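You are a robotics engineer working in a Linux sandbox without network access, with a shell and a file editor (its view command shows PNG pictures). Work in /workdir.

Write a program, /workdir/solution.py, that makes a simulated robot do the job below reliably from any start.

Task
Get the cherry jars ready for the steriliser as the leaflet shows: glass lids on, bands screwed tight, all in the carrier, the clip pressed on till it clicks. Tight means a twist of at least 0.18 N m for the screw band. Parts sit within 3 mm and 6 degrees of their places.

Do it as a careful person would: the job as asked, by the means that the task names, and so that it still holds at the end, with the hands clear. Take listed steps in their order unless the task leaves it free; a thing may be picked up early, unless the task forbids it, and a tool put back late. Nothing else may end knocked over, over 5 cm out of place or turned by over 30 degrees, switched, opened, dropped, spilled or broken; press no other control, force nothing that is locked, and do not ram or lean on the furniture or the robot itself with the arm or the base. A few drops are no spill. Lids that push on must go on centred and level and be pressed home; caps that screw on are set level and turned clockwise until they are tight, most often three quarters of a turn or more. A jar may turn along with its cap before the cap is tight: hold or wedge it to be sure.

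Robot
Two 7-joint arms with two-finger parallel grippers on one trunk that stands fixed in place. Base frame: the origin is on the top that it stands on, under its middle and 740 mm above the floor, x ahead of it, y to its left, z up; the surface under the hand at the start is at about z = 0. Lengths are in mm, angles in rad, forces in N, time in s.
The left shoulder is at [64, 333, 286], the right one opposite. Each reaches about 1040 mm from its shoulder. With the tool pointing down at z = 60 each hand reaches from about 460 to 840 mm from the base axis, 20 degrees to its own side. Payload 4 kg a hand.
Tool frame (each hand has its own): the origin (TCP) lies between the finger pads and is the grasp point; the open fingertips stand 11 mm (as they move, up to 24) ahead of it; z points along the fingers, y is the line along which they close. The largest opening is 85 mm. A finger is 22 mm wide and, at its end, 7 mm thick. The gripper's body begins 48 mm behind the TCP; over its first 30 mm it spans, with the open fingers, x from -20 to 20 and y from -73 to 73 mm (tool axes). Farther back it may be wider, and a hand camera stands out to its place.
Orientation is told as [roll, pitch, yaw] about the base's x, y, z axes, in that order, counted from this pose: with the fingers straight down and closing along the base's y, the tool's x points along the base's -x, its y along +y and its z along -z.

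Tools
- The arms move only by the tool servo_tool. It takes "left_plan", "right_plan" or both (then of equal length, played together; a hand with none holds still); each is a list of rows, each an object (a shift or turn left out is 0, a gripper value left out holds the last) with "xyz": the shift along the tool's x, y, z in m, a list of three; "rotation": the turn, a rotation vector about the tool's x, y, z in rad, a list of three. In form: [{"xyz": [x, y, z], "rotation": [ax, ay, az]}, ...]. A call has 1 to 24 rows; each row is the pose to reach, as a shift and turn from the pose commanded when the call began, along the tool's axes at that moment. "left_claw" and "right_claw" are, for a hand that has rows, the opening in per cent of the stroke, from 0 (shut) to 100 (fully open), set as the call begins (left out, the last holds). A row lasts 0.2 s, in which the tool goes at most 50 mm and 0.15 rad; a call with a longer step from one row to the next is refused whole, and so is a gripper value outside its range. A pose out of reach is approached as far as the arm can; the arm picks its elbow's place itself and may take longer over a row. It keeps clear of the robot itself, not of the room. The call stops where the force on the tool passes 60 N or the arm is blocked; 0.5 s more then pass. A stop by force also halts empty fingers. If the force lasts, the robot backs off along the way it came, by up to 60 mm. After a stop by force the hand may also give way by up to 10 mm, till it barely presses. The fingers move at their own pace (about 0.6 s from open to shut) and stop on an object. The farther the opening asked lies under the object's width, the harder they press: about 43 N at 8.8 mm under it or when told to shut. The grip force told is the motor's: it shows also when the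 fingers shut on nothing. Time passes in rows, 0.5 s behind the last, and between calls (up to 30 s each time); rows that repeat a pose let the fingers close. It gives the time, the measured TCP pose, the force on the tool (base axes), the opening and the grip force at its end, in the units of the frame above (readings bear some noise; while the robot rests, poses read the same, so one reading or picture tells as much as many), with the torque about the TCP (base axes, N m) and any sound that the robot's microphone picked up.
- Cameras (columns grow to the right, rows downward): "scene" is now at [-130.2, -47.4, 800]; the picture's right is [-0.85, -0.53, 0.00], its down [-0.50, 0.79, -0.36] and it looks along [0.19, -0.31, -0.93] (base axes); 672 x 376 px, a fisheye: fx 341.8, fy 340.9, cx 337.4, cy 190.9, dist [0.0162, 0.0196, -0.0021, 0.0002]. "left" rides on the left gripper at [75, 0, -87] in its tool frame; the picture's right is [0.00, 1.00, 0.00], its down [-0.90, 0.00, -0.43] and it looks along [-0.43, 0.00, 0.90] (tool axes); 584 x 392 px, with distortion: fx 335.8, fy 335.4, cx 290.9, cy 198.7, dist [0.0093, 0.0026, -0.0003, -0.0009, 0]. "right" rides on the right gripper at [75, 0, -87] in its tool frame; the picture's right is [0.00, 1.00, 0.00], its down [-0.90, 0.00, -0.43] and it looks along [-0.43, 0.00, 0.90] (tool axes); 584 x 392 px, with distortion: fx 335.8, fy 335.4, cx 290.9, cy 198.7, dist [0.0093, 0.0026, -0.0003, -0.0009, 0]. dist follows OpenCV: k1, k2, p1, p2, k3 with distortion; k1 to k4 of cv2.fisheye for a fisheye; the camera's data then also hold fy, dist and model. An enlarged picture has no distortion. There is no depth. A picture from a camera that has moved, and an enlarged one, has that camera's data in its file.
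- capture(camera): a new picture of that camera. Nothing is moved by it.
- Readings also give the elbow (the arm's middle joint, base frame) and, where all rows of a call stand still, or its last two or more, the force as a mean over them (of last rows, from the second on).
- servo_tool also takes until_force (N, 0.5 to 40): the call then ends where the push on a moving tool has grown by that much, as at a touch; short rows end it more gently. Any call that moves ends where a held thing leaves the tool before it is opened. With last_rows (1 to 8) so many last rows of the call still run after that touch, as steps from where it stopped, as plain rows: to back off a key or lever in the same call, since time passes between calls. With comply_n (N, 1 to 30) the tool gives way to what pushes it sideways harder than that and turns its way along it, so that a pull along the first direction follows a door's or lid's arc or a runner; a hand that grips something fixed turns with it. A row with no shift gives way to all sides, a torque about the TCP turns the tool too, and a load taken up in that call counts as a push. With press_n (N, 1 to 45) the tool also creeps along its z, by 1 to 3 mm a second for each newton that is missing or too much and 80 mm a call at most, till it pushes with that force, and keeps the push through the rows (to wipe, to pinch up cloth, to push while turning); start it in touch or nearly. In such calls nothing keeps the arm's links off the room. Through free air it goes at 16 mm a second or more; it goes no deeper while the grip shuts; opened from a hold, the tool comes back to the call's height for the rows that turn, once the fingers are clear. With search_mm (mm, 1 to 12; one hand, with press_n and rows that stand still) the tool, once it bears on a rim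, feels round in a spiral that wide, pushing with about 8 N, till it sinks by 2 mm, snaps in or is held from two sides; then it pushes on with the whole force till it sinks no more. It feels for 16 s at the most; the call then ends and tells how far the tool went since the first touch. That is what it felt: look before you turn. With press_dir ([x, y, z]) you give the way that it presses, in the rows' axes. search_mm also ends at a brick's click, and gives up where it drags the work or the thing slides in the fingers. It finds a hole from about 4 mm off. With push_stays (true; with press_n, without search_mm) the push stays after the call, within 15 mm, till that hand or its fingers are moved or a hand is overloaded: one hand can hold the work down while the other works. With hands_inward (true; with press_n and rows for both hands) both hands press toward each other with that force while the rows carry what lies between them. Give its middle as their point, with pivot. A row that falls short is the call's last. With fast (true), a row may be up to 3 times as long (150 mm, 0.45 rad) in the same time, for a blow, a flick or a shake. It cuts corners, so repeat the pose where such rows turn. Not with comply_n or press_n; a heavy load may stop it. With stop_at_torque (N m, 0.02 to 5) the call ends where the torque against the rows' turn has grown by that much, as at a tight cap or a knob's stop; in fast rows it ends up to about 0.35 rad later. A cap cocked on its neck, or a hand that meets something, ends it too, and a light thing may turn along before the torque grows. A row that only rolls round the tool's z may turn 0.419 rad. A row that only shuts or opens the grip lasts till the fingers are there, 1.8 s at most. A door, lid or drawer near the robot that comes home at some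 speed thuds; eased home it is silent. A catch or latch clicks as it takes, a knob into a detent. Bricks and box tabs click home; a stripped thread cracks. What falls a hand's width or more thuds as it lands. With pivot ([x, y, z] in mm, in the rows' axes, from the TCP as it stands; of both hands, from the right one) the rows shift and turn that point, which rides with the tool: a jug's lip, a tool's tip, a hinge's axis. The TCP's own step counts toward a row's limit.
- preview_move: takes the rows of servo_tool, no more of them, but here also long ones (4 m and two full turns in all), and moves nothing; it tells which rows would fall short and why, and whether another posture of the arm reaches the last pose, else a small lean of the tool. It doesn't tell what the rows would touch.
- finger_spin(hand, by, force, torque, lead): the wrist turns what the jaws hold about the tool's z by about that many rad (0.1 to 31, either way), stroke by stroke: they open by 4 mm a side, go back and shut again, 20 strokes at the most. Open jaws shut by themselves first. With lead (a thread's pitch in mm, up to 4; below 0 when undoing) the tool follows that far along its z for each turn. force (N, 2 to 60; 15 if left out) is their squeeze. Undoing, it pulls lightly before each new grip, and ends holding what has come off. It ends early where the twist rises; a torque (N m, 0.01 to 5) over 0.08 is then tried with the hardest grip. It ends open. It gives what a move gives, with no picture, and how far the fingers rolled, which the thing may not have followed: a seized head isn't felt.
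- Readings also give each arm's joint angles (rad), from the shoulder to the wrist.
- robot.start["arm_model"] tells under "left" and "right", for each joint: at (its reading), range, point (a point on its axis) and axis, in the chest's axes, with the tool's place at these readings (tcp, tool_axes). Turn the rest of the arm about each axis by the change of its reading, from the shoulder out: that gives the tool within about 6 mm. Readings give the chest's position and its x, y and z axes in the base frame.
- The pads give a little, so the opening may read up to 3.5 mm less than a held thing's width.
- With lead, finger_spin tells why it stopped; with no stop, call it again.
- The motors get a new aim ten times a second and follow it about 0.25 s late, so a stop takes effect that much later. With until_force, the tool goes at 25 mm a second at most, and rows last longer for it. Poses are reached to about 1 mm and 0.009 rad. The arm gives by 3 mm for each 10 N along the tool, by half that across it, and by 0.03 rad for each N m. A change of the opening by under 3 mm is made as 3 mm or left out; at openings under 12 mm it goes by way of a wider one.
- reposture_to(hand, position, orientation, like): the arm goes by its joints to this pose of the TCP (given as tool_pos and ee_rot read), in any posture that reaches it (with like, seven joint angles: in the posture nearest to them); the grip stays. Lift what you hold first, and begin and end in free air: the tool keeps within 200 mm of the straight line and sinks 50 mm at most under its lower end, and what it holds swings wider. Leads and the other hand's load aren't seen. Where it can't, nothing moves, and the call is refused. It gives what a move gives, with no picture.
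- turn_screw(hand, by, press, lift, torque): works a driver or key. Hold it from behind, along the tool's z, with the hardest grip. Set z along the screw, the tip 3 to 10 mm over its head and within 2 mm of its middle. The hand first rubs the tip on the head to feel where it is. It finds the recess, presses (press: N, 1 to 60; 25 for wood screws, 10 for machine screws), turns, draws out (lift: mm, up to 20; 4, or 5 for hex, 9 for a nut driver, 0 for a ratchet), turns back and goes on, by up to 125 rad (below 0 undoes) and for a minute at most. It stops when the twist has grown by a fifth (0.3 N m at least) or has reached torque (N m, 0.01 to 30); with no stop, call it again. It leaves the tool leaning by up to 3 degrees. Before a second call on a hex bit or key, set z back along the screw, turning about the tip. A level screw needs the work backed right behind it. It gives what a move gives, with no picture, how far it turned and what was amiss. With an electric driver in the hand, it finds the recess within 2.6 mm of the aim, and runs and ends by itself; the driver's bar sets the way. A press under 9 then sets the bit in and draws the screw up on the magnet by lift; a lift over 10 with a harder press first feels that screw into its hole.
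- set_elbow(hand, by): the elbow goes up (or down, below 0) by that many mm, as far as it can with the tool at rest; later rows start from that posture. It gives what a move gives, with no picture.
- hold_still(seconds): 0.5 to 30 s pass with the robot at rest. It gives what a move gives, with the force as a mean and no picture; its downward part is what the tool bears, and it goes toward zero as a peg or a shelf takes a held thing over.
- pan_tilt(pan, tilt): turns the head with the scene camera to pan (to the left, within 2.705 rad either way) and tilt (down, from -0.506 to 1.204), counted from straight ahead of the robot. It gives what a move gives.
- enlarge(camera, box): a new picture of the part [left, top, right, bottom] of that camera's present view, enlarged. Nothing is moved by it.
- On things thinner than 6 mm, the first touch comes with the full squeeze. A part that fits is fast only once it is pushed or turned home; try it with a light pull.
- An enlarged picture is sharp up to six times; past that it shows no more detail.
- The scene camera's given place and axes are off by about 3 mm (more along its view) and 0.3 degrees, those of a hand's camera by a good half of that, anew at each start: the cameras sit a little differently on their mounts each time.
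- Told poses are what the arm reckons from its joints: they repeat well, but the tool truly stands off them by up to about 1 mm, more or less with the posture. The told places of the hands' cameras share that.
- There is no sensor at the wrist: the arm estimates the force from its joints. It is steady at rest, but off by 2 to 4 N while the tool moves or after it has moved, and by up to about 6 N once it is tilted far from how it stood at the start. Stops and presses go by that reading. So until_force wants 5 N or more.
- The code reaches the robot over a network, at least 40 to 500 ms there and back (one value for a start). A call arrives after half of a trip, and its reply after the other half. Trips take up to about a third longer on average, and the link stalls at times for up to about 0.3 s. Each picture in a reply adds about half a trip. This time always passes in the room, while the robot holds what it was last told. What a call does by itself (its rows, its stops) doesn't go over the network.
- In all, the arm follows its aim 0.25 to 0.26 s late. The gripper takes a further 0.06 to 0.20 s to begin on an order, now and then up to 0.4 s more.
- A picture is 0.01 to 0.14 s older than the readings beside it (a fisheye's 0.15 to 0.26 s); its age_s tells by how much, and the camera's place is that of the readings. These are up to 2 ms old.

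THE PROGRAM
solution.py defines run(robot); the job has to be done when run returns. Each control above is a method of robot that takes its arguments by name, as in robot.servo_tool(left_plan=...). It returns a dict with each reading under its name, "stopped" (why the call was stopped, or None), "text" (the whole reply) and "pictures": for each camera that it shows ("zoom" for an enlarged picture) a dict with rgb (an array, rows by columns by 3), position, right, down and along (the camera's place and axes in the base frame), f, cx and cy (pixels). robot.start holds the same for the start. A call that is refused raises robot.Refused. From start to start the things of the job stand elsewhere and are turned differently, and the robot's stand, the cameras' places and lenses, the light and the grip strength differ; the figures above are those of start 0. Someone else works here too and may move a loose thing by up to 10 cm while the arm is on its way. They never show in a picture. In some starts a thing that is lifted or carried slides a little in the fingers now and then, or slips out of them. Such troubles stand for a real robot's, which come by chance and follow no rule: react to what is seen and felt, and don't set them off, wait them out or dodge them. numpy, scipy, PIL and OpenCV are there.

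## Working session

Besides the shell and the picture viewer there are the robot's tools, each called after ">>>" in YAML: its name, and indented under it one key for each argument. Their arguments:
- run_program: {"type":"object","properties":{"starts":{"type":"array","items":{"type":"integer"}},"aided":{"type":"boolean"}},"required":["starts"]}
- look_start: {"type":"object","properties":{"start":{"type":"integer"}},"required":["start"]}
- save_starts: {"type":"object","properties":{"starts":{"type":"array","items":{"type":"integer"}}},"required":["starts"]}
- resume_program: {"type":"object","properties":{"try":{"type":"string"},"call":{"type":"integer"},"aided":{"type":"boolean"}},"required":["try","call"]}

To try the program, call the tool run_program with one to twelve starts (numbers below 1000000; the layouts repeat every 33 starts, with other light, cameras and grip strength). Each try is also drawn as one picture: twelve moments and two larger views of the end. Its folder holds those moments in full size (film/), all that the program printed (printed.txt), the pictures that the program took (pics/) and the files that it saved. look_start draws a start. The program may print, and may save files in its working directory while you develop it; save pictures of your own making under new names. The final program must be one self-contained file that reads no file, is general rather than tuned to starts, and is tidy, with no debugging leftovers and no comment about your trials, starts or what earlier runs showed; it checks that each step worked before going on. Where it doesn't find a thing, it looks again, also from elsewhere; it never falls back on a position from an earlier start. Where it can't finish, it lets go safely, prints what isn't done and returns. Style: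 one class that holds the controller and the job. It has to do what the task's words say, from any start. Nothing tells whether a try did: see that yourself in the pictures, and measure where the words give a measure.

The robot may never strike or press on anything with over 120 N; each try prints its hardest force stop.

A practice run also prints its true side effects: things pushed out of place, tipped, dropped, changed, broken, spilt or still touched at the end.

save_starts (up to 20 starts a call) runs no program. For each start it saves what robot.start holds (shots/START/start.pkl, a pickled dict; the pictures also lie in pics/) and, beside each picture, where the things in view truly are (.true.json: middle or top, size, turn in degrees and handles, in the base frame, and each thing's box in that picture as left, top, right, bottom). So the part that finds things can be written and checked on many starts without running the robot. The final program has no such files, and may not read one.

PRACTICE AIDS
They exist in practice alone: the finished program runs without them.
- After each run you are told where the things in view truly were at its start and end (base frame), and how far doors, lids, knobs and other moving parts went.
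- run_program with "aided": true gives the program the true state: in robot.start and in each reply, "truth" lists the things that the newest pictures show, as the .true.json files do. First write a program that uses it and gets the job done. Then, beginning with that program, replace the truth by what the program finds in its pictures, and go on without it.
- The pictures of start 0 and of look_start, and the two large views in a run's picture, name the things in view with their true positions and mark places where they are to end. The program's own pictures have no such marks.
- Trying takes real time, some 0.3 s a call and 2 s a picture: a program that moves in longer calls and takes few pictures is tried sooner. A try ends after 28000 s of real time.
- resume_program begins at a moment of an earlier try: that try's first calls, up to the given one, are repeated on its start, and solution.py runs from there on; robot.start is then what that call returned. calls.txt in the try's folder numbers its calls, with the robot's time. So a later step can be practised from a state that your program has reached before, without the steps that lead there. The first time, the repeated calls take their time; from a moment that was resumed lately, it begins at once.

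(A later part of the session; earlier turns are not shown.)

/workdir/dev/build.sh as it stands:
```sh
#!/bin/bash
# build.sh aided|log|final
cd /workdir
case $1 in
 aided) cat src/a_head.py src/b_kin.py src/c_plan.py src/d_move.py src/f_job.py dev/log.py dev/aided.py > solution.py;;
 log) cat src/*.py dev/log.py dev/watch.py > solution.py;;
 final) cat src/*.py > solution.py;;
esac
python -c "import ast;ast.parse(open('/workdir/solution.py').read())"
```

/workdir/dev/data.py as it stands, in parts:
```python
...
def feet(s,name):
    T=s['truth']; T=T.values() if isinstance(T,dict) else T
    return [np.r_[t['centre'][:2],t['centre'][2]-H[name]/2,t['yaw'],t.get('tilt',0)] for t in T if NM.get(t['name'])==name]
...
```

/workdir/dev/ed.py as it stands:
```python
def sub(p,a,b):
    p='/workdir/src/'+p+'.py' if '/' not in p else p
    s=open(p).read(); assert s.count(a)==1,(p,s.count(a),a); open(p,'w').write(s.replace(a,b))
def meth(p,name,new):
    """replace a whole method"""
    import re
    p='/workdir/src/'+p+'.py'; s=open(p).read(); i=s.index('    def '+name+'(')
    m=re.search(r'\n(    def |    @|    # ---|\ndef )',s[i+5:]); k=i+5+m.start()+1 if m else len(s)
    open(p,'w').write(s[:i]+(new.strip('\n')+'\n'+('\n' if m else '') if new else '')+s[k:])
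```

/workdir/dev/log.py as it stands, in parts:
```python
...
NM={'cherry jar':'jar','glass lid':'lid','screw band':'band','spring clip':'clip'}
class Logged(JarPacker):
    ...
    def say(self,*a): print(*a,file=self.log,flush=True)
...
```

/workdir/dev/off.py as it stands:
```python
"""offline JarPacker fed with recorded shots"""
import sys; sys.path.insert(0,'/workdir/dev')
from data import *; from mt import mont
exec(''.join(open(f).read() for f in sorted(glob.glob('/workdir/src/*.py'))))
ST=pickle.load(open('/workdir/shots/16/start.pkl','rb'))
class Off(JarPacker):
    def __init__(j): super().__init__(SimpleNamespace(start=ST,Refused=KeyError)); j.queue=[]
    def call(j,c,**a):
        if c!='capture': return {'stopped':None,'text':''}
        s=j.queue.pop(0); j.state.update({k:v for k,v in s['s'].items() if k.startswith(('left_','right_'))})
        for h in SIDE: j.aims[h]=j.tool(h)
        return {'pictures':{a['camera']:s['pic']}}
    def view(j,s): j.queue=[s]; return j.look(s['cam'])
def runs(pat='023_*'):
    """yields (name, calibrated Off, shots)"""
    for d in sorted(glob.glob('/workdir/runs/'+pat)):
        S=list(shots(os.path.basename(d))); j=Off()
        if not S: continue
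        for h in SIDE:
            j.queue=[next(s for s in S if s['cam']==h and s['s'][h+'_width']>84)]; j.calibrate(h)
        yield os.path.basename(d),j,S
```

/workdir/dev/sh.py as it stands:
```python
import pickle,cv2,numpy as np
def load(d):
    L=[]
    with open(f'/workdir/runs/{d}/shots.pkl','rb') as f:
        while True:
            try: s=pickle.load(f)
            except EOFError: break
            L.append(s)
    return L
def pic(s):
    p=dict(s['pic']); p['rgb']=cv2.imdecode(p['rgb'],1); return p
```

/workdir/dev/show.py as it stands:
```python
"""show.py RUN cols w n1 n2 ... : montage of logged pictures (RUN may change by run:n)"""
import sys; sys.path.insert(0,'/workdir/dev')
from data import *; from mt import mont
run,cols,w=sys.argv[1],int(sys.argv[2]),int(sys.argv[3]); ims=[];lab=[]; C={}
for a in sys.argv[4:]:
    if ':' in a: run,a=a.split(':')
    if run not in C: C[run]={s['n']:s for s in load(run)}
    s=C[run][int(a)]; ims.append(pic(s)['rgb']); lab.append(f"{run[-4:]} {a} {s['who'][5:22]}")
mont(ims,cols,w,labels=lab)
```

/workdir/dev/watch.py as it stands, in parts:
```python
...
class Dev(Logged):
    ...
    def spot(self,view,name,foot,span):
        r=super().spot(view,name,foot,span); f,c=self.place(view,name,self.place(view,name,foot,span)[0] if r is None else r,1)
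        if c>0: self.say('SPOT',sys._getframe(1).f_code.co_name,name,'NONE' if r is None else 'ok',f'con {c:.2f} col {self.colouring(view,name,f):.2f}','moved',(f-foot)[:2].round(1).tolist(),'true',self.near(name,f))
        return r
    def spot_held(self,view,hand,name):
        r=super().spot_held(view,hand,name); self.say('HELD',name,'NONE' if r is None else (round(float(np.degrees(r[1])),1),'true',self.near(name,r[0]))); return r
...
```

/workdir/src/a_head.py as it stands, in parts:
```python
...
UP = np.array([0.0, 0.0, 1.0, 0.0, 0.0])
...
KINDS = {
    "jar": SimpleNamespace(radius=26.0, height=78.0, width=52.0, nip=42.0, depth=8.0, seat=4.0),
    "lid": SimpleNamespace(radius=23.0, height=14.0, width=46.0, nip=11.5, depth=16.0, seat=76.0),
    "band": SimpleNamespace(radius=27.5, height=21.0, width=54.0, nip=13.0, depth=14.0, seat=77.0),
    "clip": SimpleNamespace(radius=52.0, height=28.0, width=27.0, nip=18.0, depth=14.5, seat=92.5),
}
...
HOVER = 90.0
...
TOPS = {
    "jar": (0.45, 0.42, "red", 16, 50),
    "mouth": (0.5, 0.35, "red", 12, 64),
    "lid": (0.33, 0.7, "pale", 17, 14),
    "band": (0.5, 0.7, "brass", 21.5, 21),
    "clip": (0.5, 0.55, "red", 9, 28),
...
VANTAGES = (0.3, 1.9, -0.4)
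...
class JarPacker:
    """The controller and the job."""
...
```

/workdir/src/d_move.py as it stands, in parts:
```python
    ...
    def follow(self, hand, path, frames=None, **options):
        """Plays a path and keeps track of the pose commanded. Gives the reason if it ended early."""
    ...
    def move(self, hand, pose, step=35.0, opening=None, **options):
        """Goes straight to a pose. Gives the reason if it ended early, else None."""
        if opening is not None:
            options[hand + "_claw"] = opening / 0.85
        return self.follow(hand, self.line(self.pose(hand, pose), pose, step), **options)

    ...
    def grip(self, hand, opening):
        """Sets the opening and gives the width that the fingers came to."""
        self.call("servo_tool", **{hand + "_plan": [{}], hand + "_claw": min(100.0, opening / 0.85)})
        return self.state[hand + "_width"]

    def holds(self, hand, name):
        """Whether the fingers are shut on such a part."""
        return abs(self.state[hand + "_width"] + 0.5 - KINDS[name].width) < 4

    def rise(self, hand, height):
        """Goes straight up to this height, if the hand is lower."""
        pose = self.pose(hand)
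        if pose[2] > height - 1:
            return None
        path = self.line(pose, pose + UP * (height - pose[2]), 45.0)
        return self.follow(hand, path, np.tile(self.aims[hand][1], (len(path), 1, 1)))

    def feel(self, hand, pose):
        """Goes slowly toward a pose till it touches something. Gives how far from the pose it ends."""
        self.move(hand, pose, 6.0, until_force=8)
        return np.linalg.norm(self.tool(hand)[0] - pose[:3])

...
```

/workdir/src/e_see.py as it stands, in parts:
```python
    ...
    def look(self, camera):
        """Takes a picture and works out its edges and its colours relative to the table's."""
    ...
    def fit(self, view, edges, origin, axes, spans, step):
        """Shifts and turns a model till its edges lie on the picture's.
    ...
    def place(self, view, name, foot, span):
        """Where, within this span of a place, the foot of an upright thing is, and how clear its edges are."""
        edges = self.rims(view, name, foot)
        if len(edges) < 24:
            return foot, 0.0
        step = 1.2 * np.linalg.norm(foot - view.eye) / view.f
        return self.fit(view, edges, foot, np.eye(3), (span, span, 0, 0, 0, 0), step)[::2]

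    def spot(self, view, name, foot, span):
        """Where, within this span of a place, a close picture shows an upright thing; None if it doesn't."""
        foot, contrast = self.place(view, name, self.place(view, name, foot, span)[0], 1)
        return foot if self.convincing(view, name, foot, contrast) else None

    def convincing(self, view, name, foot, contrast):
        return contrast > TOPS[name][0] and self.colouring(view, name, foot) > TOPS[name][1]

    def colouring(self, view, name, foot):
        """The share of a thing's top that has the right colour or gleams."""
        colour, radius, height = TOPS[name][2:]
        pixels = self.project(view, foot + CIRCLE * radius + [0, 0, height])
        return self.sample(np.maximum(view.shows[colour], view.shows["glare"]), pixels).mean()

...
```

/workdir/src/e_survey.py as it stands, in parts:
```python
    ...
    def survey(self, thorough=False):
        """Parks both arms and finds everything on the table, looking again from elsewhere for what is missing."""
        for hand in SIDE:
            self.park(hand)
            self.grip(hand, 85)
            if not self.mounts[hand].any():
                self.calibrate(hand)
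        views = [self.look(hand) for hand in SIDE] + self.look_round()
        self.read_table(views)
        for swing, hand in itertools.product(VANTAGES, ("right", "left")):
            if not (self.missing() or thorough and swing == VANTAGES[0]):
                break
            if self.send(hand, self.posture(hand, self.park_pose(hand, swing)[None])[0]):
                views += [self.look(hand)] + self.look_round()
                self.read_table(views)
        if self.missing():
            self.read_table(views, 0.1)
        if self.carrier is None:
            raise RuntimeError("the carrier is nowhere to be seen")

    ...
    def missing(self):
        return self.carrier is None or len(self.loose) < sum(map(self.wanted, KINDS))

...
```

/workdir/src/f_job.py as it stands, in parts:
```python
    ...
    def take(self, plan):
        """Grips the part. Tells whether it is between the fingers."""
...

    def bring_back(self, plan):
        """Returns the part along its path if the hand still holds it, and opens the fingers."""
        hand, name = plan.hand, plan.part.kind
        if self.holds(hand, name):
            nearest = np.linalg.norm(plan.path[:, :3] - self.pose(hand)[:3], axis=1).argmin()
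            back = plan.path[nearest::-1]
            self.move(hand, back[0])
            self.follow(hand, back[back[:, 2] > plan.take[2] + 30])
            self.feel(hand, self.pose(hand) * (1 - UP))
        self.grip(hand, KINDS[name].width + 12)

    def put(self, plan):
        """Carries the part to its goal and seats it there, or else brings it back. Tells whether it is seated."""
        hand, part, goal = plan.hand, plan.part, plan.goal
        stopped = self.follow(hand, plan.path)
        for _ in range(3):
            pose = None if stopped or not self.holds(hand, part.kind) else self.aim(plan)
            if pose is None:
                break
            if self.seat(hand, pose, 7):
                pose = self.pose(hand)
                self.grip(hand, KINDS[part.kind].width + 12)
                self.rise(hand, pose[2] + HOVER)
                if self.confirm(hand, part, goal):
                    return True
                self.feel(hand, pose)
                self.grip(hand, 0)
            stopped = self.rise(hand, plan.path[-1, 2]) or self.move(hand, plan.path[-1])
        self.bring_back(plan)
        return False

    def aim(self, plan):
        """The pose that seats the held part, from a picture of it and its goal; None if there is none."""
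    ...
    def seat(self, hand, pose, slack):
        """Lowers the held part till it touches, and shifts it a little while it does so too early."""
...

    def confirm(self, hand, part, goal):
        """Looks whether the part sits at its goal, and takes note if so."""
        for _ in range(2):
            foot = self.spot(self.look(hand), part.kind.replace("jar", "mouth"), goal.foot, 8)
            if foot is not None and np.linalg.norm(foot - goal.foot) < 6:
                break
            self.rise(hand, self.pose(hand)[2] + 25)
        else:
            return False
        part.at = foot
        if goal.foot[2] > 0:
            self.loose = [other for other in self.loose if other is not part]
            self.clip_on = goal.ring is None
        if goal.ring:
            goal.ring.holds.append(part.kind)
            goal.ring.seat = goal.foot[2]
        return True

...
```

```bash
cd /workdir && grep -n -B14 -A22 -m1 "EVENT fail confirm" runs/035_start168/log.txt | cut -c1-250; cat dev/stats.py
```

```text
279-HELD band (-0.7, 'true', ([0.9, -1.0, 0.3], 0, -57.0))
280-SPOT find_top lid ok con 0.50 col 1.00 moved [2.8, 0.2] true ([-0.1, -0.3, 0.0], 0, 71.0)
281-183 reachable<aim<put<fetch preview_move {} ['every row is in reach']
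282-184 341s aim<put<fetch R 1 {} [399.2, 34.3, 193.3] [0.0, -0.001, -0.204] F [1.0, 1.6, 2.3] Tz 0.1 -0.11 w 53.1 q3 -0.298 
283-185 346s feel<seat<put R 18 {'until_force': 8} [400.4, 34.6, 108.6] [0.0, -0.001, -0.204] F [0.3, 0.0, -0.2] Tz -0.05 -0.11 w 53.1 q3 -0.26 ['stopped in row 17 (right hand): the force on the tool changed by as much as was asked']
284-RESULT seat 
285-186 346s grip<put<fetch R 1 {'right_claw': 77.6} [400.5, 34.5, 108.7] [0.0, -0.001, -0.204] F [0.3, 0.0, -0.1] Tz -0.05 -0.1 w 65.9 q3 -0.26 
286-187 348s rise<put<fetch R 2 {} [399.7, 34.7, 199.6] [0.002, -0.001, -0.204] F [0.2, 0.2, 1.0] Tz -0.02 -0.11 w 65.9 q3 -0.304 
287-188 look<confirm<put<fetch PIC right
288-SPOT confirm band NONE con 0.41 col 0.68 moved [-9.0, 3.3] true ([-7.2, 1.5, -0.5], 49, -65.0)
289-189 348s rise<confirm<put R 1 {} [400.1, 33.7, 224.2] [0.002, -0.001, -0.204] F [-0.1, 1.4, -0.7] Tz -0.11 -0.11 w 65.9 q3 -0.312 
290-190 look<confirm<put<fetch PIC right
291-SPOT confirm band NONE con 0.44 col 0.69 moved [-8.7, 3.6] true ([-7.5, 1.1, -0.5], 49, -65.0)
292-191 350s rise<confirm<put R 1 {} [400.1, 34.2, 248.7] [0.002, -0.001, -0.204] F [1.5, 0.2, 1.0] Tz -0.01 -0.11 w 65.9 q3 -0.319 
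293:EVENT fail confirm 
294-192 356s feel<put<fetch R 24 {'until_force': 8} [399.8, 34.3, 108.7] [0.0, -0.001, -0.204] F [1.5, 2.1, -0.1] Tz 0.01 -0.11 w 65.9 q3 -0.274 
295-193 357s grip<put<fetch R 1 {'right_claw': 0.0} [401.8, 34.9, 111.2] [0.002, -0.006, -0.209] F [3.1, 3.1, 2.0] Tz 0.0 -0.11 w 49.3 q3 -0.272 
296-194 358s rise<put<fetch R 2 {} [399.7, 33.9, 193.5] [0.0, 0.002, -0.208] F [1.7, 0.8, 0.3] Tz -0.1 -0.12 w 48.6 q3 -0.288 
297-195 359s put<fetch R 1 {} [417.0, 29.6, 194.5] [0.002, 0.002, -0.208] F [0.9, 1.3, -0.5] Tz 0.08 -0.11 w 48.6 q3 -0.286 
298-196 360s grip<bring_back<put<fetch R 1 {'right_claw': 77.6} [417.0, 29.4, 194.3] [0.002, 0.002, -0.208] F [0.5, 1.2, 0.0] Tz 0.05 -0.12 w 65.9 q3 -0.286 
299-EVENT fail put band 
300-EVENT survey start_over
301-197 361s grip<survey<survey<start_over<fetch L 1 {'left_claw': 100.0} [234.6, 690.4, 429.6] [-0.002, 0.004, -2.026] F [2.4, -0.9, -1.1] Tz -0.11 0.05 w 85.1 q3 0.047 
302-198 364s swing<travel<park<survey<survey R 0 {} [496.2, -364.6, 399.2] [-0.065, 0.309, -2.022] F [0.9, 3.4, 0.4] Tz -0.17 -0.1 w 65.9 q3 -0.248 
303-199 369s swing<travel<park<survey<survey R 0 {} [234.1, -689.9, 430.3] [-0.002, 0.002, 2.023] F [1.2, 1.4, 1.1] Tz -0.08 -0.11 w 65.9 q3 0.052 
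304-200 370s grip<survey<survey<start_over<fetch R 1 {'right_claw': 100.0} [234.2, -689.8, 430.3] [-0.002, 0.002, 2.023] F [1.3, 1.3, 1.1] Tz -0.1 -0.11 w 85.1 q3 0.052 
305-201 look<survey<survey<start_over<fetch PIC left
306-202 look<survey<survey<start_over<fetch PIC right
307-203 look_round<survey<survey<start_over<fetch pan_tilt {'pan': -1.4, 'tilt': 1.2} []
308-204 look<look_round<survey<survey<start_over<fetch PIC scene
309-205 look_round<survey<survey<start_over<fetch pan_tilt {'pan': 0.0, 'tilt': 1.0} []
310-206 look<look_round<survey<survey<start_over<fetch PIC scene
311-207 look_round<survey<survey<start_over<fetch pan_tilt {'pan': 1.4, 'tilt': 1.2} []
312-208 look<look_round<survey<survey<start_over<fetch PIC scene
313-TABLE 5 3s car [ 3.5364e+02  4.3930e+01 -2.1000e-01] [('clip', [455.0, -150.0], 0.43)] [[542.89, 88.14, 0.16, 220.0], [409.18, 855.39, 0.0, 205.0]] 42
314-209 383s swing<travel<send<survey<survey R 0 {} [442.6, -447.5, 430.2] [0.002, 0.0, 2.843] F [1.2, 1.4, -0.1] Tz -0.06 -0.11 w 85.1 q3 -0.01 
315-210 look<survey<survey<start_over<fetch PIC right
import re,glob,sys,collections,ast
import numpy as np
D=collections.defaultdict(list)
for f in sorted(sum((glob.glob(f'/workdir/runs/{p}/log.txt') for p in sys.argv[1:]),[])):
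    n=0
    for l in open(f):
        if l[0].isdigit(): n=l.split()[0]
        tag=f.split('/')[-2].replace('_start','/')+':'+str(n)
        m=re.match(r'SPOT (\S+) (\S+) (\S+) con (\S+) col (\S+) moved .* true (.*)',l)
        if m and m[6]!='None':
            t=ast.literal_eval(m[6]); D[m[1],m[2],m[3]].append((np.hypot(*t[0][:2]),float(m[4]),tag))
        m=re.match(r"HELD (\S+) \((\S+), 'true', (.*)\)",l)
        if m and m[3]!='None': t=ast.literal_eval(m[3]); D['held',m[1],'ok'].append((np.hypot(*t[0][:2]),t[0][2],tag))
        m=re.match(r"CARRIER \(.*'true', (.*)\)",l)
        if m and m[1]!='None': t=ast.literal_eval(m[1]); D['carrier','','ok'].append((np.hypot(*t[0][:2]),0,tag))
for k,v in sorted(D.items()):
    e=np.array([x[0] for x in v]); c=np.array([x[1] for x in v])
    print(*k,len(v),'err med/90/max',np.quantile(e,[.5,.9,1]).round(1),'con',np.quantile(c,[0,.5,1]).round(2),[(round(float(x[0]),1),x[2]) for x in sorted(v)[-3:]])
```

```bash
cd /workdir && python dev/stats.py '026_*' '031_*' '032_*' '035_*' | cut -c1-250; python - <<'E'
import re,glob,collections,numpy as np
D=collections.defaultdict(list)
for f in sorted(sum((glob.glob(f'/workdir/runs/{p}/log.txt') for p in('025_*','026_*','03[0-5]_*','02[7-9]_*')),[])):
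    k=None;nf=0
    for l in open(f):
        m=re.match(r"HELD (\S+) \((\S+), 'true', \(\[(.*?)\]",l)
        if m: k=m[1]; e=float(m[3].split(',')[2]); nf=0
        m=re.search(r"feel<seat<put . \d+ \{.*?\} \[(.*?)\] \[(.*?)\]",l)
        if m and k:
            z=float(m[1].split(',')[2]); lean=float(m[2].split(',')[1]); nf+=1
            if abs(lean)<0.1: D[k].append((z,e,nf,f.split('/')[-2][-9:]+':'+l.split()[0]))
for k,v in D.items():
    z=np.array([x[0] for x in v]); m=np.median(z); print(k,len(z),np.quantile(z,[0,.05,.5,.95,1]),[x for x in v if abs(x[0]-m)>1.6 or x[2]>1])
E
```

```text
carrier  ok 121 err med/90/max [ 1.1  5.6 10.2] con [0. 0. 0.] [(9.0, '035/168:37'), (9.4, '035/165:15'), (10.2, '026/127:1021')]
confirm band NONE 2 err med/90/max [7.5 7.6 7.6] con [0.41 0.42 0.44] [(7.4, '035/168:188'), (7.6, '035/168:190')]
confirm band ok 69 err med/90/max [0.9 1.6 2.4] con [0.62 0.67 0.76] [(1.7, '026/124:171'), (1.7, '035/165:158'), (2.4, '035/169:149')]
confirm clip ok 17 err med/90/max [0.7 1.3 1.7] con [0.6  0.63 0.71] [(1.3, '035/174:424'), (1.4, '026/116:1350'), (1.7, '026/121:921')]
confirm lid ok 71 err med/90/max [1.  2.4 5. ] con [0.47 0.65 0.76] [(4.0, '026/125:95'), (4.4, '026/119:101'), (5.0, '035/168:122')]
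confirm mouth ok 80 err med/90/max [0.8 1.3 2. ] con [0.53 0.69 0.76] [(1.7, '035/184:31'), (1.8, '035/169:31'), (2.0, '035/169:48')]
find_top band ok 174 err med/90/max [0.9 1.6 2.2] con [0.61 0.67 0.73] [(2.1, '026/124:581'), (2.1, '026/124:258'), (2.2, '026/124:711')]
find_top lid ok 69 err med/90/max [0.9 1.8 2.9] con [0.47 0.62 0.76] [(2.7, '035/169:143'), (2.8, '026/120:130'), (2.9, '026/125:135')]
find_top mouth NONE 1 err med/90/max [1.8 1.8 1.8] con [0.66 0.66 0.66] [(1.8, '026/118:252')]
find_top mouth ok 69 err med/90/max [0.7 1.4 1.9] con [0.63 0.72 0.79] [(1.8, '035/165:107'), (1.8, '035/169:111'), (1.9, '035/171:76')]
held band ok 70 err med/90/max [1.  1.6 2.1] con [-2.2 -0.7  1.1] [(1.7, '026/125:150'), (2.0, '035/169:143'), (2.1, '035/169:179')]
held clip ok 17 err med/90/max [0.6 0.9 1.2] con [-1.  -0.4  0.4] [(0.8, '035/169:440'), (0.9, '035/165:411'), (1.2, '035/175:415')]
held jar ok 81 err med/90/max [0.8 1.8 3.4] con [-1.8 -0.6  0.4] [(3.1, '035/175:40'), (3.3, '035/167:57'), (3.4, '032/151:25')]
held lid ok 72 err med/90/max [0.9 1.5 2.2] con [-1.7   0.25  5.2 ] [(1.9, '035/165:107'), (2.1, '032/159:193'), (2.2, '026/127:109')]
press_clip clip ok 17 err med/90/max [0.9 1.4 1.9] con [0.6  0.64 0.69] [(1.4, '035/167:428'), (1.4, '026/116:1352'), (1.9, '026/121:923')]
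sight band NONE 47 err med/90/max [  1.2 603.  604.3] con [0.34 0.71 0.82] [(604.2, '035/168:738'), (604.2, '035/168:604'), (604.3, '035/168:266')]
sight band ok 133 err med/90/max [0.8 1.6 2.5] con [0.67 0.73 0.81] [(2.1, '026/118:246'), (2.1, '026/119:54'), (2.5, '026/126:21')]
sight clip NONE 47 err med/90/max [1.3 2.6 9.3] con [0.31 0.61 0.76] [(3.2, '026/119:135'), (7.4, '035/171:103'), (9.3, '035/176:75')]
sight clip ok 34 err med/90/max [0.9 1.4 2.5] con [0.63 0.68 0.76] [(1.6, '035/165:406'), (1.6, '026/121:71'), (2.5, '026/119:90')]
sight jar NONE 26 err med/90/max [ 1.2 11.8 53.5] con [0.31 0.55 0.66] [(15.6, '026/124:21'), (26.7, '026/119:20'), (53.5, '032/159:103')]
sight jar ok 101 err med/90/max [0.7 1.4 3.2] con [0.48 0.67 0.73] [(1.7, '035/175:19'), (2.0, '026/119:38'), (3.2, '035/169:20')]
sight lid NONE 9 err med/90/max [1.5 3.3 4.5] con [0.46 0.59 0.62] [(2.1, '035/184:20'), (3.0, '035/167:36'), (4.5, '026/122:36')]
sight lid ok 112 err med/90/max [0.9 1.7 4.2] con [0.44 0.58 0.71] [(3.1, '026/118:190'), (3.1, '026/118:246'), (4.2, '035/168:94')]
tighten band ok 87 err med/90/max [1.1 1.6 2.1] con [0.61 0.68 0.73] [(1.9, '026/119:670'), (2.0, '035/175:322'), (2.1, '026/124:849')]
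jar 40 [50.   53.79 54.1  57.3  57.7 ] [(57.3, -0.9, 1, '_start104:47'), (56.7, -1.3, 1, '_start104:63'), (50.0, -1.2, 1, '_start159:62'), (57.3, -0.5, 1, '_start167:44'), (57.7, -0.2, 1, '_start173:62')]
lid 33 [ 27.4  103.2  103.7  104.22 106.5 ] [(27.4, 5.0, 1, '_start159:176'), (106.5, 4.5, 1, '_start165:110')]
band 120 [ 91.1  103.7  121.55 124.8  125.1 ] [(104.7, 0.7, 1, '_start104:143'), (122.8, -0.8, 2, '_start104:154'), (122.8, -0.8, 3, '_start104:157'), (122.9, -0.8, 4, '_start104:160'), (122.8, -0.8, 5, '_start104:163'), (122.6, -0.8, 6, '_start104:166'), (122.8, -0.8, 7, '_start104:169'), (106.2, -0.8, 8, '_start104:172'), (125.1, -1.1, 1, '_start104:257'), (125.0, -1.1, 2, '_start104:258'), (124.9, -1.1, 3, '_start104:261'), (124.8, -1.1, 4, '_start104:264'), (124.8, -1.1, 5, '_start104:267'), (124.6, -1.1, 6, '_start104:270'), (124.8, -1.1, 7, '_start104:273'), (124.6, -1.1, 8, '_start104:276'), (124.5, -0.5, 1, '_start104:281'), (124.5, -0.5, 2, '_start104:282'), (124.5, -0.5, 3, '_start104:285'), (124.4, -0.5, 4, '_start104:288'), (124.4, -0.5, 5, '_start104:291'), (124.3, -0.5, 6, '_start104:294'), (124.5, -0.5, 7, '_start104:297'), (124.4, -0.5, 8, '_start104:300'), (124.4, -0.5, 1, '_start104:305'), (124.3, -0.5, 2, '_start104:306'), (124.2, -0.5, 3, '_start104:309'), (124.2, -0.5, 4, '_start104:312'), (124.2, -0.5, 5, '_start104:315'), (124.0, -0.5, 6, '_start104:318'), (124.3, -0.5, 7, '_start104:321'), (124.1, -0.5, 8, '_start104:324'), (103.5, 0.3, 1, '_start104:408'), (116.5, -0.3, 1, '_start104:418'), (116.4, -0.3, 2, '_start104:419'), (116.7, -0.3, 3, '_start104:422'), (116.2, -0.3, 4, '_start104:425'), (116.0, -0.3, 5, '_start104:428'), (116.0, -0.3, 6, '_start104:431'), (115.6, -0.3, 7, '_start104:434'), (115.7, -0.3, 8, '_start104:437'), (103.4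, 0.0, 1, '_start104:442'), (104.3, -0.2, 1, '_start115:143'), (103.7, -0.6, 1, '_start115:227'), (121.6, -1.0, 2, '_start115:238'), (121.7, -1.0, 3, '_start115:241'), (121.5, -1.0, 4, '_start115:244'), (121.7, -1.0, 5, '_start115:247'), (121.6, -1.0, 6, '_start115:250'), (121.5, -1.0, 7, '_start115:253'), (121.4, -1.0, 8, '_start115:256'), (116.3, -0.3, 1, '_start115:261'), (111.9, -0.3, 2, '_start115:262'), (111.2, -0.3, 3, '_start115:265'), (110.9, -0.3, 4, '_start115:268'), (111.5, -0.3, 5, '_start115:271'), (111.4, -0.3, 6, '_start115:274'), (110.4, -0.3, 7, '_start115:277'), (109.5, -0.3, 8, '_start115:280'), (124.9, -1.2, 1, '_start115:369'), (124.9, -1.2, 2, '_start115:370'), (124.7, -1.2, 3, '_start115:373'), (124.7, -1.2, 4, '_start115:376'), (124.7, -1.2, 5, '_start115:379'), (124.7, -1.2, 6, '_start115:382'), (124.7, -1.2, 7, '_start115:385'), (124.5, -1.2, 8, '_start115:388'), (124.6, -0.6, 1, '_start115:393'), (124.6, -0.6, 2, '_start115:394'), (124.6, -0.6, 3, '_start115:397'), (124.6, -0.6, 4, '_start115:400'), (124.8, -0.6, 5, '_start115:403'), (124.4, -0.6, 6, '_start115:406'), (124.6, -0.6, 7, '_start115:409'), (124.6, -0.6, 8, '_start115:412'), (124.2, -0.4, 1, '_start115:417'), (124.2, -0.4, 2, '_start115:418'), (124.3, -0.4, 3, '_start115:421'), (124.2, -0.4, 4, '_start115:424'), (124.2, -0.4, 5, '_start115:427'), (124.3, -0.4, 6, '_start115:430'), (124.2, -0.4, 7, '_start115:433'), (124.4, -0.4, 8, '_start115:436'), (104.2, -0.3, 1, '_start115:520'), (99.6, -0.7, 1, '_start115:530'), (104.3, -0.7, 1, '_start115:695'), (119.3, -0.5, 1, '_start115:705'), (114.8, -0.5, 2, '_start115:706'), (91.1, -0.5, 3, '_start115:709'), (103.7, -1.3, 1, '_start159:209'), (104.3, 0.4, 1, '_start165:125'), (104.5, -0.9, 1, '_start165:140'), (104.0, -0.3, 1, '_start165:155'),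 (103.8, -0.9, 1, '_start167:126'), (104.2, -0.8, 1, '_start167:141'), (104.3, -1.2, 1, '_start168:153'), (103.7, -0.7, 1, '_start168:168'), (108.6, 0.3, 1, '_start168:185'), (104.1, -0.3, 1, '_start169:146'), (104.7, -0.2, 1, '_start169:165'), (104.5, -1.4, 1, '_start169:182'), (104.1, -0.3, 1, '_start171:126'), (104.0, -0.2, 1, '_start171:159'), (104.0, -0.9, 1, '_start172:235'), (104.5, -1.2, 1, '_start172:253'), (104.7, 0.7, 1, '_start173:123'), (104.1, -0.3, 1, '_start173:138'), (104.2, -1.2, 1, '_start173:155'), (104.3, -0.8, 1, '_start174:124'), (104.5, -0.7, 1, '_start174:139'), (104.3, -1.4, 1, '_start174:156'), (104.6, -1.2, 1, '_start175:122'), (103.7, -0.8, 1, '_start175:137'), (104.2, -1.3, 1, '_start175:152'), (104.4, 0.8, 1, '_start176:153'), (104.2, -0.6, 1, '_start176:183'), (103.7, -0.7, 1, '_start177:124'), (103.9, -1.3, 1, '_start177:141')]
clip 11 [126.2  126.25 126.7  128.35 129.8 ] [(129.8, -0.2, 1, '_start173:422')]
```

```bash
cd /workdir && python - <<'E'
import sys; sys.path.insert(0,'dev')
from data import *
for s in load('035_start168'):
    if s['n'] in(182,188,190): print(s['n'],[(t['name'][-4:],t['centre'],t['yaw'],t['tilt']) for t in s['truth'] if np.hypot(t['centre'][0]-400,t['centre'][1]-34)<40 or 'carr' in t['name']])
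E
python dev/show.py 035_start168 3 560 94 122 182 188 190 171
```

```text
182 [('rier', [352.0, 43.0, 57.0], -102.0, 0), (' jar', [399.0, 34.0, 43.0], -14.0, 0), (' lid', [400.0, 34.0, 83.0], 71.0, 0), ('band', [418.0, 29.0, 178.0], -57.0, 0)]
188 [('rier', [352.0, 43.0, 57.0], -102.0, 0), (' jar', [400.0, 34.0, 43.0], -14.0, 0), (' lid', [399.0, 34.0, 83.0], 72.0, 0), ('band', [384.0, 39.0, 87.0], -65.0, 49)]
190 [('rier', [352.0, 43.0, 57.0], -102.0, 0), (' jar', [400.0, 34.0, 43.0], -14.0, 0), (' lid', [399.0, 34.0, 83.0], 72.0, 0), ('band', [384.0, 39.0, 87.0], -65.0, 49)]
```

View /workdir/dev/t.jpg

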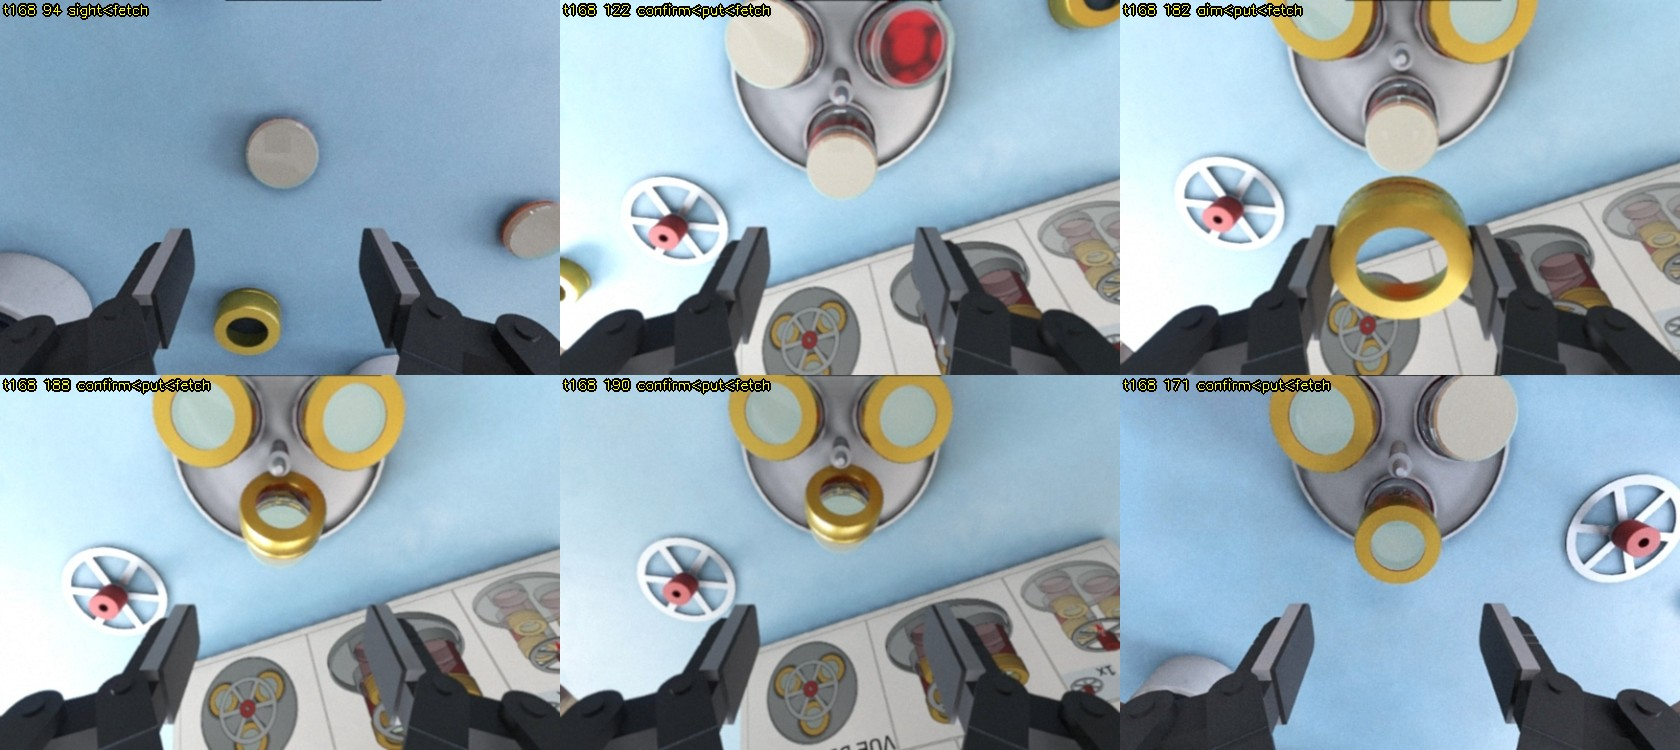

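```bash
cd /workdir && cat > /tmp/e1.py <<'E'
import sys; sys.path.insert(0,'/workdir/dev')
from ed import *
meth('f_job','bring_back','''
    def bring_back(self, plan):
        """Returns what the hand still holds along the path to the table, and opens the fingers."""
        hand = plan.hand
        if self.grip(hand, 0) > 10:
            nearest = np.linalg.norm(plan.path[:, :3] - self.pose(hand)[:3], axis=1).argmin()
            back = plan.path[nearest::-1]
            self.move(hand, back[0])
            self.follow(hand, back[back[:, 2] > plan.take[2] + 30])
            self.feel(hand, self.pose(hand) * (1 - UP))
        self.grip(hand, KINDS[plan.part.kind].width + 12)
''')
meth('f_job','put','''
    def put(self, plan):
        """Carries the part to its goal and seats it there, or else brings it back. Tells whether it is seated."""
        hand, name = plan.hand, plan.part.kind
        pose = None if self.follow(hand, plan.path) or not self.holds(hand, name) else self.aim(plan)
        if pose is not None:
            if self.seat(hand, pose, 7) and self.rests(plan):
                pose = self.pose(hand)
                self.grip(hand, KINDS[name].width + 12)
                self.rise(hand, pose[2] + HOVER)
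                if self.confirm(hand, plan.part, plan.goal):
                    return True
                self.feel(hand, pose)
                if self.grip(hand, 0) < KINDS[name].width - 7:
                    self.grip(hand, KINDS[name].width + 12)
            self.rise(hand, plan.path[-1, 2])
        self.bring_back(plan)
        return False
''')
sub('f_job','''    def confirm(self, hand, part, goal):''','''    def rests(self, plan):
        """Whether the hand's height, or else a picture, shows that the held part rests level on its seat."""
        if abs(self.pose(plan.hand)[2] - plan.put[2]) < 1.5:
            return True
        held = self.spot_held(self.look(plan.hand), plan.hand, plan.part.kind)
        return held is not None and abs(held[0][2] - plan.goal.foot[2]) < 3.5 and abs(held[1]) < 0.09

    def confirm(self, hand, part, goal):''')
sub('a_head','"jar": (0.45, 0.42, "red", 16, 50)','"jar": (0.36, 0.42, "red", 16, 50)')
sub('e_see','''        foot, contrast = self.place(view, name, self.place(view, name, foot, span)[0], 1)
        return foot if''','''        for reach in (span, span, 1):
            foot, contrast = self.place(view, name, foot, reach)
        return foot if''')
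sub('e_see','"""Where, within this span of a place, a close picture shows','"""Where, about this span from a place at most, a close picture shows')
sub('e_survey',"if not (self.missing() or thorough and swing == VANTAGES[0]):","if not (thorough or self.missing()):")
E
python /tmp/e1.py && cat >> dev/watch.py <<'E'
def _rests(self,plan):
    r=super(Dev,self).rests(plan)
    v=self.look(plan.hand); fit=self.fit; C=[]
    self.fit=lambda *a:(C.append(fit(*a)),C[-1])[1]
    h=JarPacker.spot_held(self,v,plan.hand,plan.part.kind); del self.fit
    self.say('RESTS' if r else 'EVENT fail RESTS',plan.part.kind,f'dz {self.pose(plan.hand)[2]-plan.put[2]:.1f} con {C[0][2]:.2f}',None if h is None else f'pic {h[0][2]-plan.goal.foot[2]:.1f} tilt {h[1]:.3f}',f'lean {plan.put[4]}'); return r
Dev.rests=_rests
E
cat > /tmp/fp.py <<'E'
"""spot() from displaced guesses: how often a wrong place is accepted"""
import sys,time,collections; sys.path.insert(0,'/workdir/dev')
from off import *
rng=np.random.default_rng(0); D=collections.defaultdict(collections.Counter); bad=[]
for pat in('032_*','035_*'):
  for name,j,S in runs(pat):
    for s in S:
        if not s['who'].startswith('look<sight') or not s['truth']: continue
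        tcp=np.array(s['s'][s['cam']+'_tool_pos']); T=[t for t in s['truth'] if t['name'] in NM and 'carr' not in t['name'] and t['tilt']<3 and np.linalg.norm(np.array(t['centre'][:2])-tcp[:2])<25]
        if not T: continue
        k=NM[T[0]['name']]; v=j.view(s); ft=np.r_[T[0]['centre'][:2],0.]
        for d in(8,25,35,45,60):
            a=rng.uniform(0,7); g=ft+[d*np.cos(a),d*np.sin(a),0]; f=j.spot(v,k,g,24)
            e=None if f is None else min(np.linalg.norm(f[:2]-x[:2]) for x in feet(s,k))
            r='none' if f is None else 'ok' if e<5 else 'BAD'; D[k,d][r]+=1
            if r=='BAD': bad.append((name[-3:],s['n'],k,d,round(e),round(j.place(v,k,f,1)[1],2),round(float(j.colouring(v,k,f)),2)))
for k in sorted(D): print(k,dict(D[k]))
print(bad)
E
time python /tmp/fp.py
```

```text
('band', 8) {'ok': 37}
('band', 25) {'ok': 37}
('band', 35) {'ok': 37}
('band', 45) {'ok': 36, 'none': 1}
('band', 60) {'none': 28, 'ok': 9}
('clip', 8) {'ok': 11}
('clip', 25) {'ok': 11}
('clip', 35) {'ok': 11}
('clip', 45) {'ok': 11}
('clip', 60) {'none': 9, 'ok': 2}
('jar', 8) {'ok': 53}
('jar', 25) {'ok': 51, 'BAD': 2}
('jar', 35) {'ok': 50, 'none': 3}
('jar', 45) {'ok': 35, 'BAD': 9, 'none': 9}
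('jar', 60) {'ok': 14, 'none': 24, 'BAD': 15}
('lid', 8) {'ok': 38}
('lid', 25) {'ok': 38}
('lid', 35) {'ok': 32, 'none': 6}
('lid', 45) {'none': 28, 'ok': 9, 'BAD': 1}
('lid', 60) {'none': 38}
[('151', 143, 'jar', 45, 13, np.float64(0.39), 0.78), ('159', 21, 'jar', 45, 9, np.float64(0.45), 1.0), ('159', 37, 'jar', 60, 6, np.float64(0.52), 1.0), ('159', 55, 'jar', 60, 8, np.float64(0.47), 0.96), ('159', 74, 'jar', 60, 8, np.float64(0.46), 0.61), ('165', 36, 'jar', 45, 9, np.float64(0.46), 1.0), ('168', 75, 'jar', 60, 9, np.float64(0.37), 0.92), ('169', 37, 'jar', 60, 10, np.float64(0.37), 0.79), ('171', 20, 'jar', 60, 11, np.float64(0.41), 0.95), ('172', 106, 'jar', 45, 45, np.float64(0.43), 0.44), ('172', 106, 'jar', 60, 45, np.float64(0.43), 0.44), ('173', 20, 'jar', 60, 9, np.float64(0.36), 0.45), ('173', 36, 'jar', 45, 67, np.float64(0.38), 0.44), ('174', 36, 'jar', 60, 7, np.float64(0.39), 0.89), ('174', 52, 'jar', 60, 6, np.float64(0.53), 0.87), ('175', 53, 'jar', 60, 8, np.float64(0.4), 0.82), ('176', 36, 'jar', 60, 8, np.float64(0.45), 1.0), ('177', 36, 'jar', 45, 11, np.float64(0.41), 0.99), ('177', 83, 'lid', 45, 91, np.float64(0.42), 0.88), ('184', 20, 'jar', 45, 8, np.float64(0.41), 0.98), ('184', 20, 'jar', 60, 81, np.float64(0.38), 0.51), ('184', 99, 'jar', 45, 15, np.float64(0.4), 0.99), ('184', 99, 'jar', 60, 83, np.float64(0.39), 0.85), ('184', 124, 'jar', 60, 23, np.float64(0.37), 0.91), ('184', 160, 'jar', 25, 15, np.float64(0.4), 0.98), ('184', 160, 'jar', 45, 15, np.float64(0.4), 0.98), ('184', 223, 'jar', 25, 15, np.float64(0.41), 0.99)]
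real	1m15.717s
user	1m17.811s
sys	0m1.378s
```

```bash
cd /workdir && cat > /tmp/e2.py <<'E'
import sys; sys.path.insert(0,'/workdir/dev')
from ed import *
sub('a_head','"jar": (0.36, 0.42, "red", 16, 50)','"jar": (0.46, 0.42, "red", 16, 50)')
meth('e_see','spot','''
    def spot(self, view, name, foot, span):
        """Where, within about this span of a place, a close picture shows an upright thing; None if it doesn't."""
        rough = self.place(view, name, foot, span)[0]
        foot, contrast = self.place(view, name, self.place(view, name, rough, span)[0], 1)
        return foot if np.abs(foot - rough).max() < span / 2 and self.convincing(view, name, foot, contrast) else None
''')
meth('e_see','convincing','''
    def convincing(self, view, name, foot, contrast):
        """Whether edges and colour are clear enough; seen from the side, edges are fainter."""
        least = TOPS[name][0] * (0.78 if view.along[2] > -0.62 else 1)
        return contrast > least and self.colouring(view, name, foot) > TOPS[name][1]
''')
E
python /tmp/e2.py; time python /tmp/fp.py
```

```text
('band', 8) {'ok': 37}
('band', 25) {'ok': 37}
('band', 35) {'ok': 37}
('band', 45) {'ok': 11, 'none': 26}
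('band', 60) {'none': 37}
('clip', 8) {'ok': 11}
('clip', 25) {'ok': 11}
('clip', 35) {'none': 2, 'ok': 9}
('clip', 45) {'ok': 2, 'none': 9}
('clip', 60) {'none': 11}
('jar', 8) {'ok': 53}
('jar', 25) {'ok': 51, 'BAD': 2}
('jar', 35) {'ok': 45, 'none': 8}
('jar', 45) {'none': 46, 'ok': 6, 'BAD': 1}
('jar', 60) {'none': 50, 'ok': 1, 'BAD': 2}
('lid', 8) {'ok': 38}
('lid', 25) {'ok': 38}
('lid', 35) {'ok': 32, 'none': 6}
('lid', 45) {'none': 36, 'ok': 2}
('lid', 60) {'none': 38}
[('184', 99, 'jar', 60, 83, np.float64(0.39), 0.85), ('184', 124, 'jar', 60, 23, np.float64(0.37), 0.91), ('184', 160, 'jar', 25, 15, np.float64(0.4), 0.98), ('184', 160, 'jar', 45, 15, np.float64(0.4), 0.98), ('184', 223, 'jar', 25, 15, np.float64(0.41), 0.99)]
real	1m41.435s
user	1m39.020s
sys	0m2.787s
```

```bash
cd /workdir && time python dev/mock.py 19 3 27 && bash dev/build.sh log && cp -r src bak/src_ctx8a
```

```text
19 jR noroute jR+0.2 jL-0.3h281 lL+0.2 lL+0.3 lL-0.3 bR bR bR-0.2 Tr:105/13- Tr:[129, -156, 260]/19- Tr:[176, -223, 260]/19- cR | 794s cpu16
3 jL jR jR-0.2 lL lR lL bL bL bR Tl:0/5 Tr:0/12 Tl:0/5 cL | 797s cpu9
27 jL jL+0.2 jL+0.3h281 lL+0.2 lR-0.3 ~lR lL-0.2 bL bR-0.3 bL+0.3 Tl:50/4 Tl:105/18- noroute noroute noroute noroute noroute noroute Tl:105/11- cL | 900s cpu13
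real	0m37.974s
user	0m35.942s
sys	0m1.592s
```

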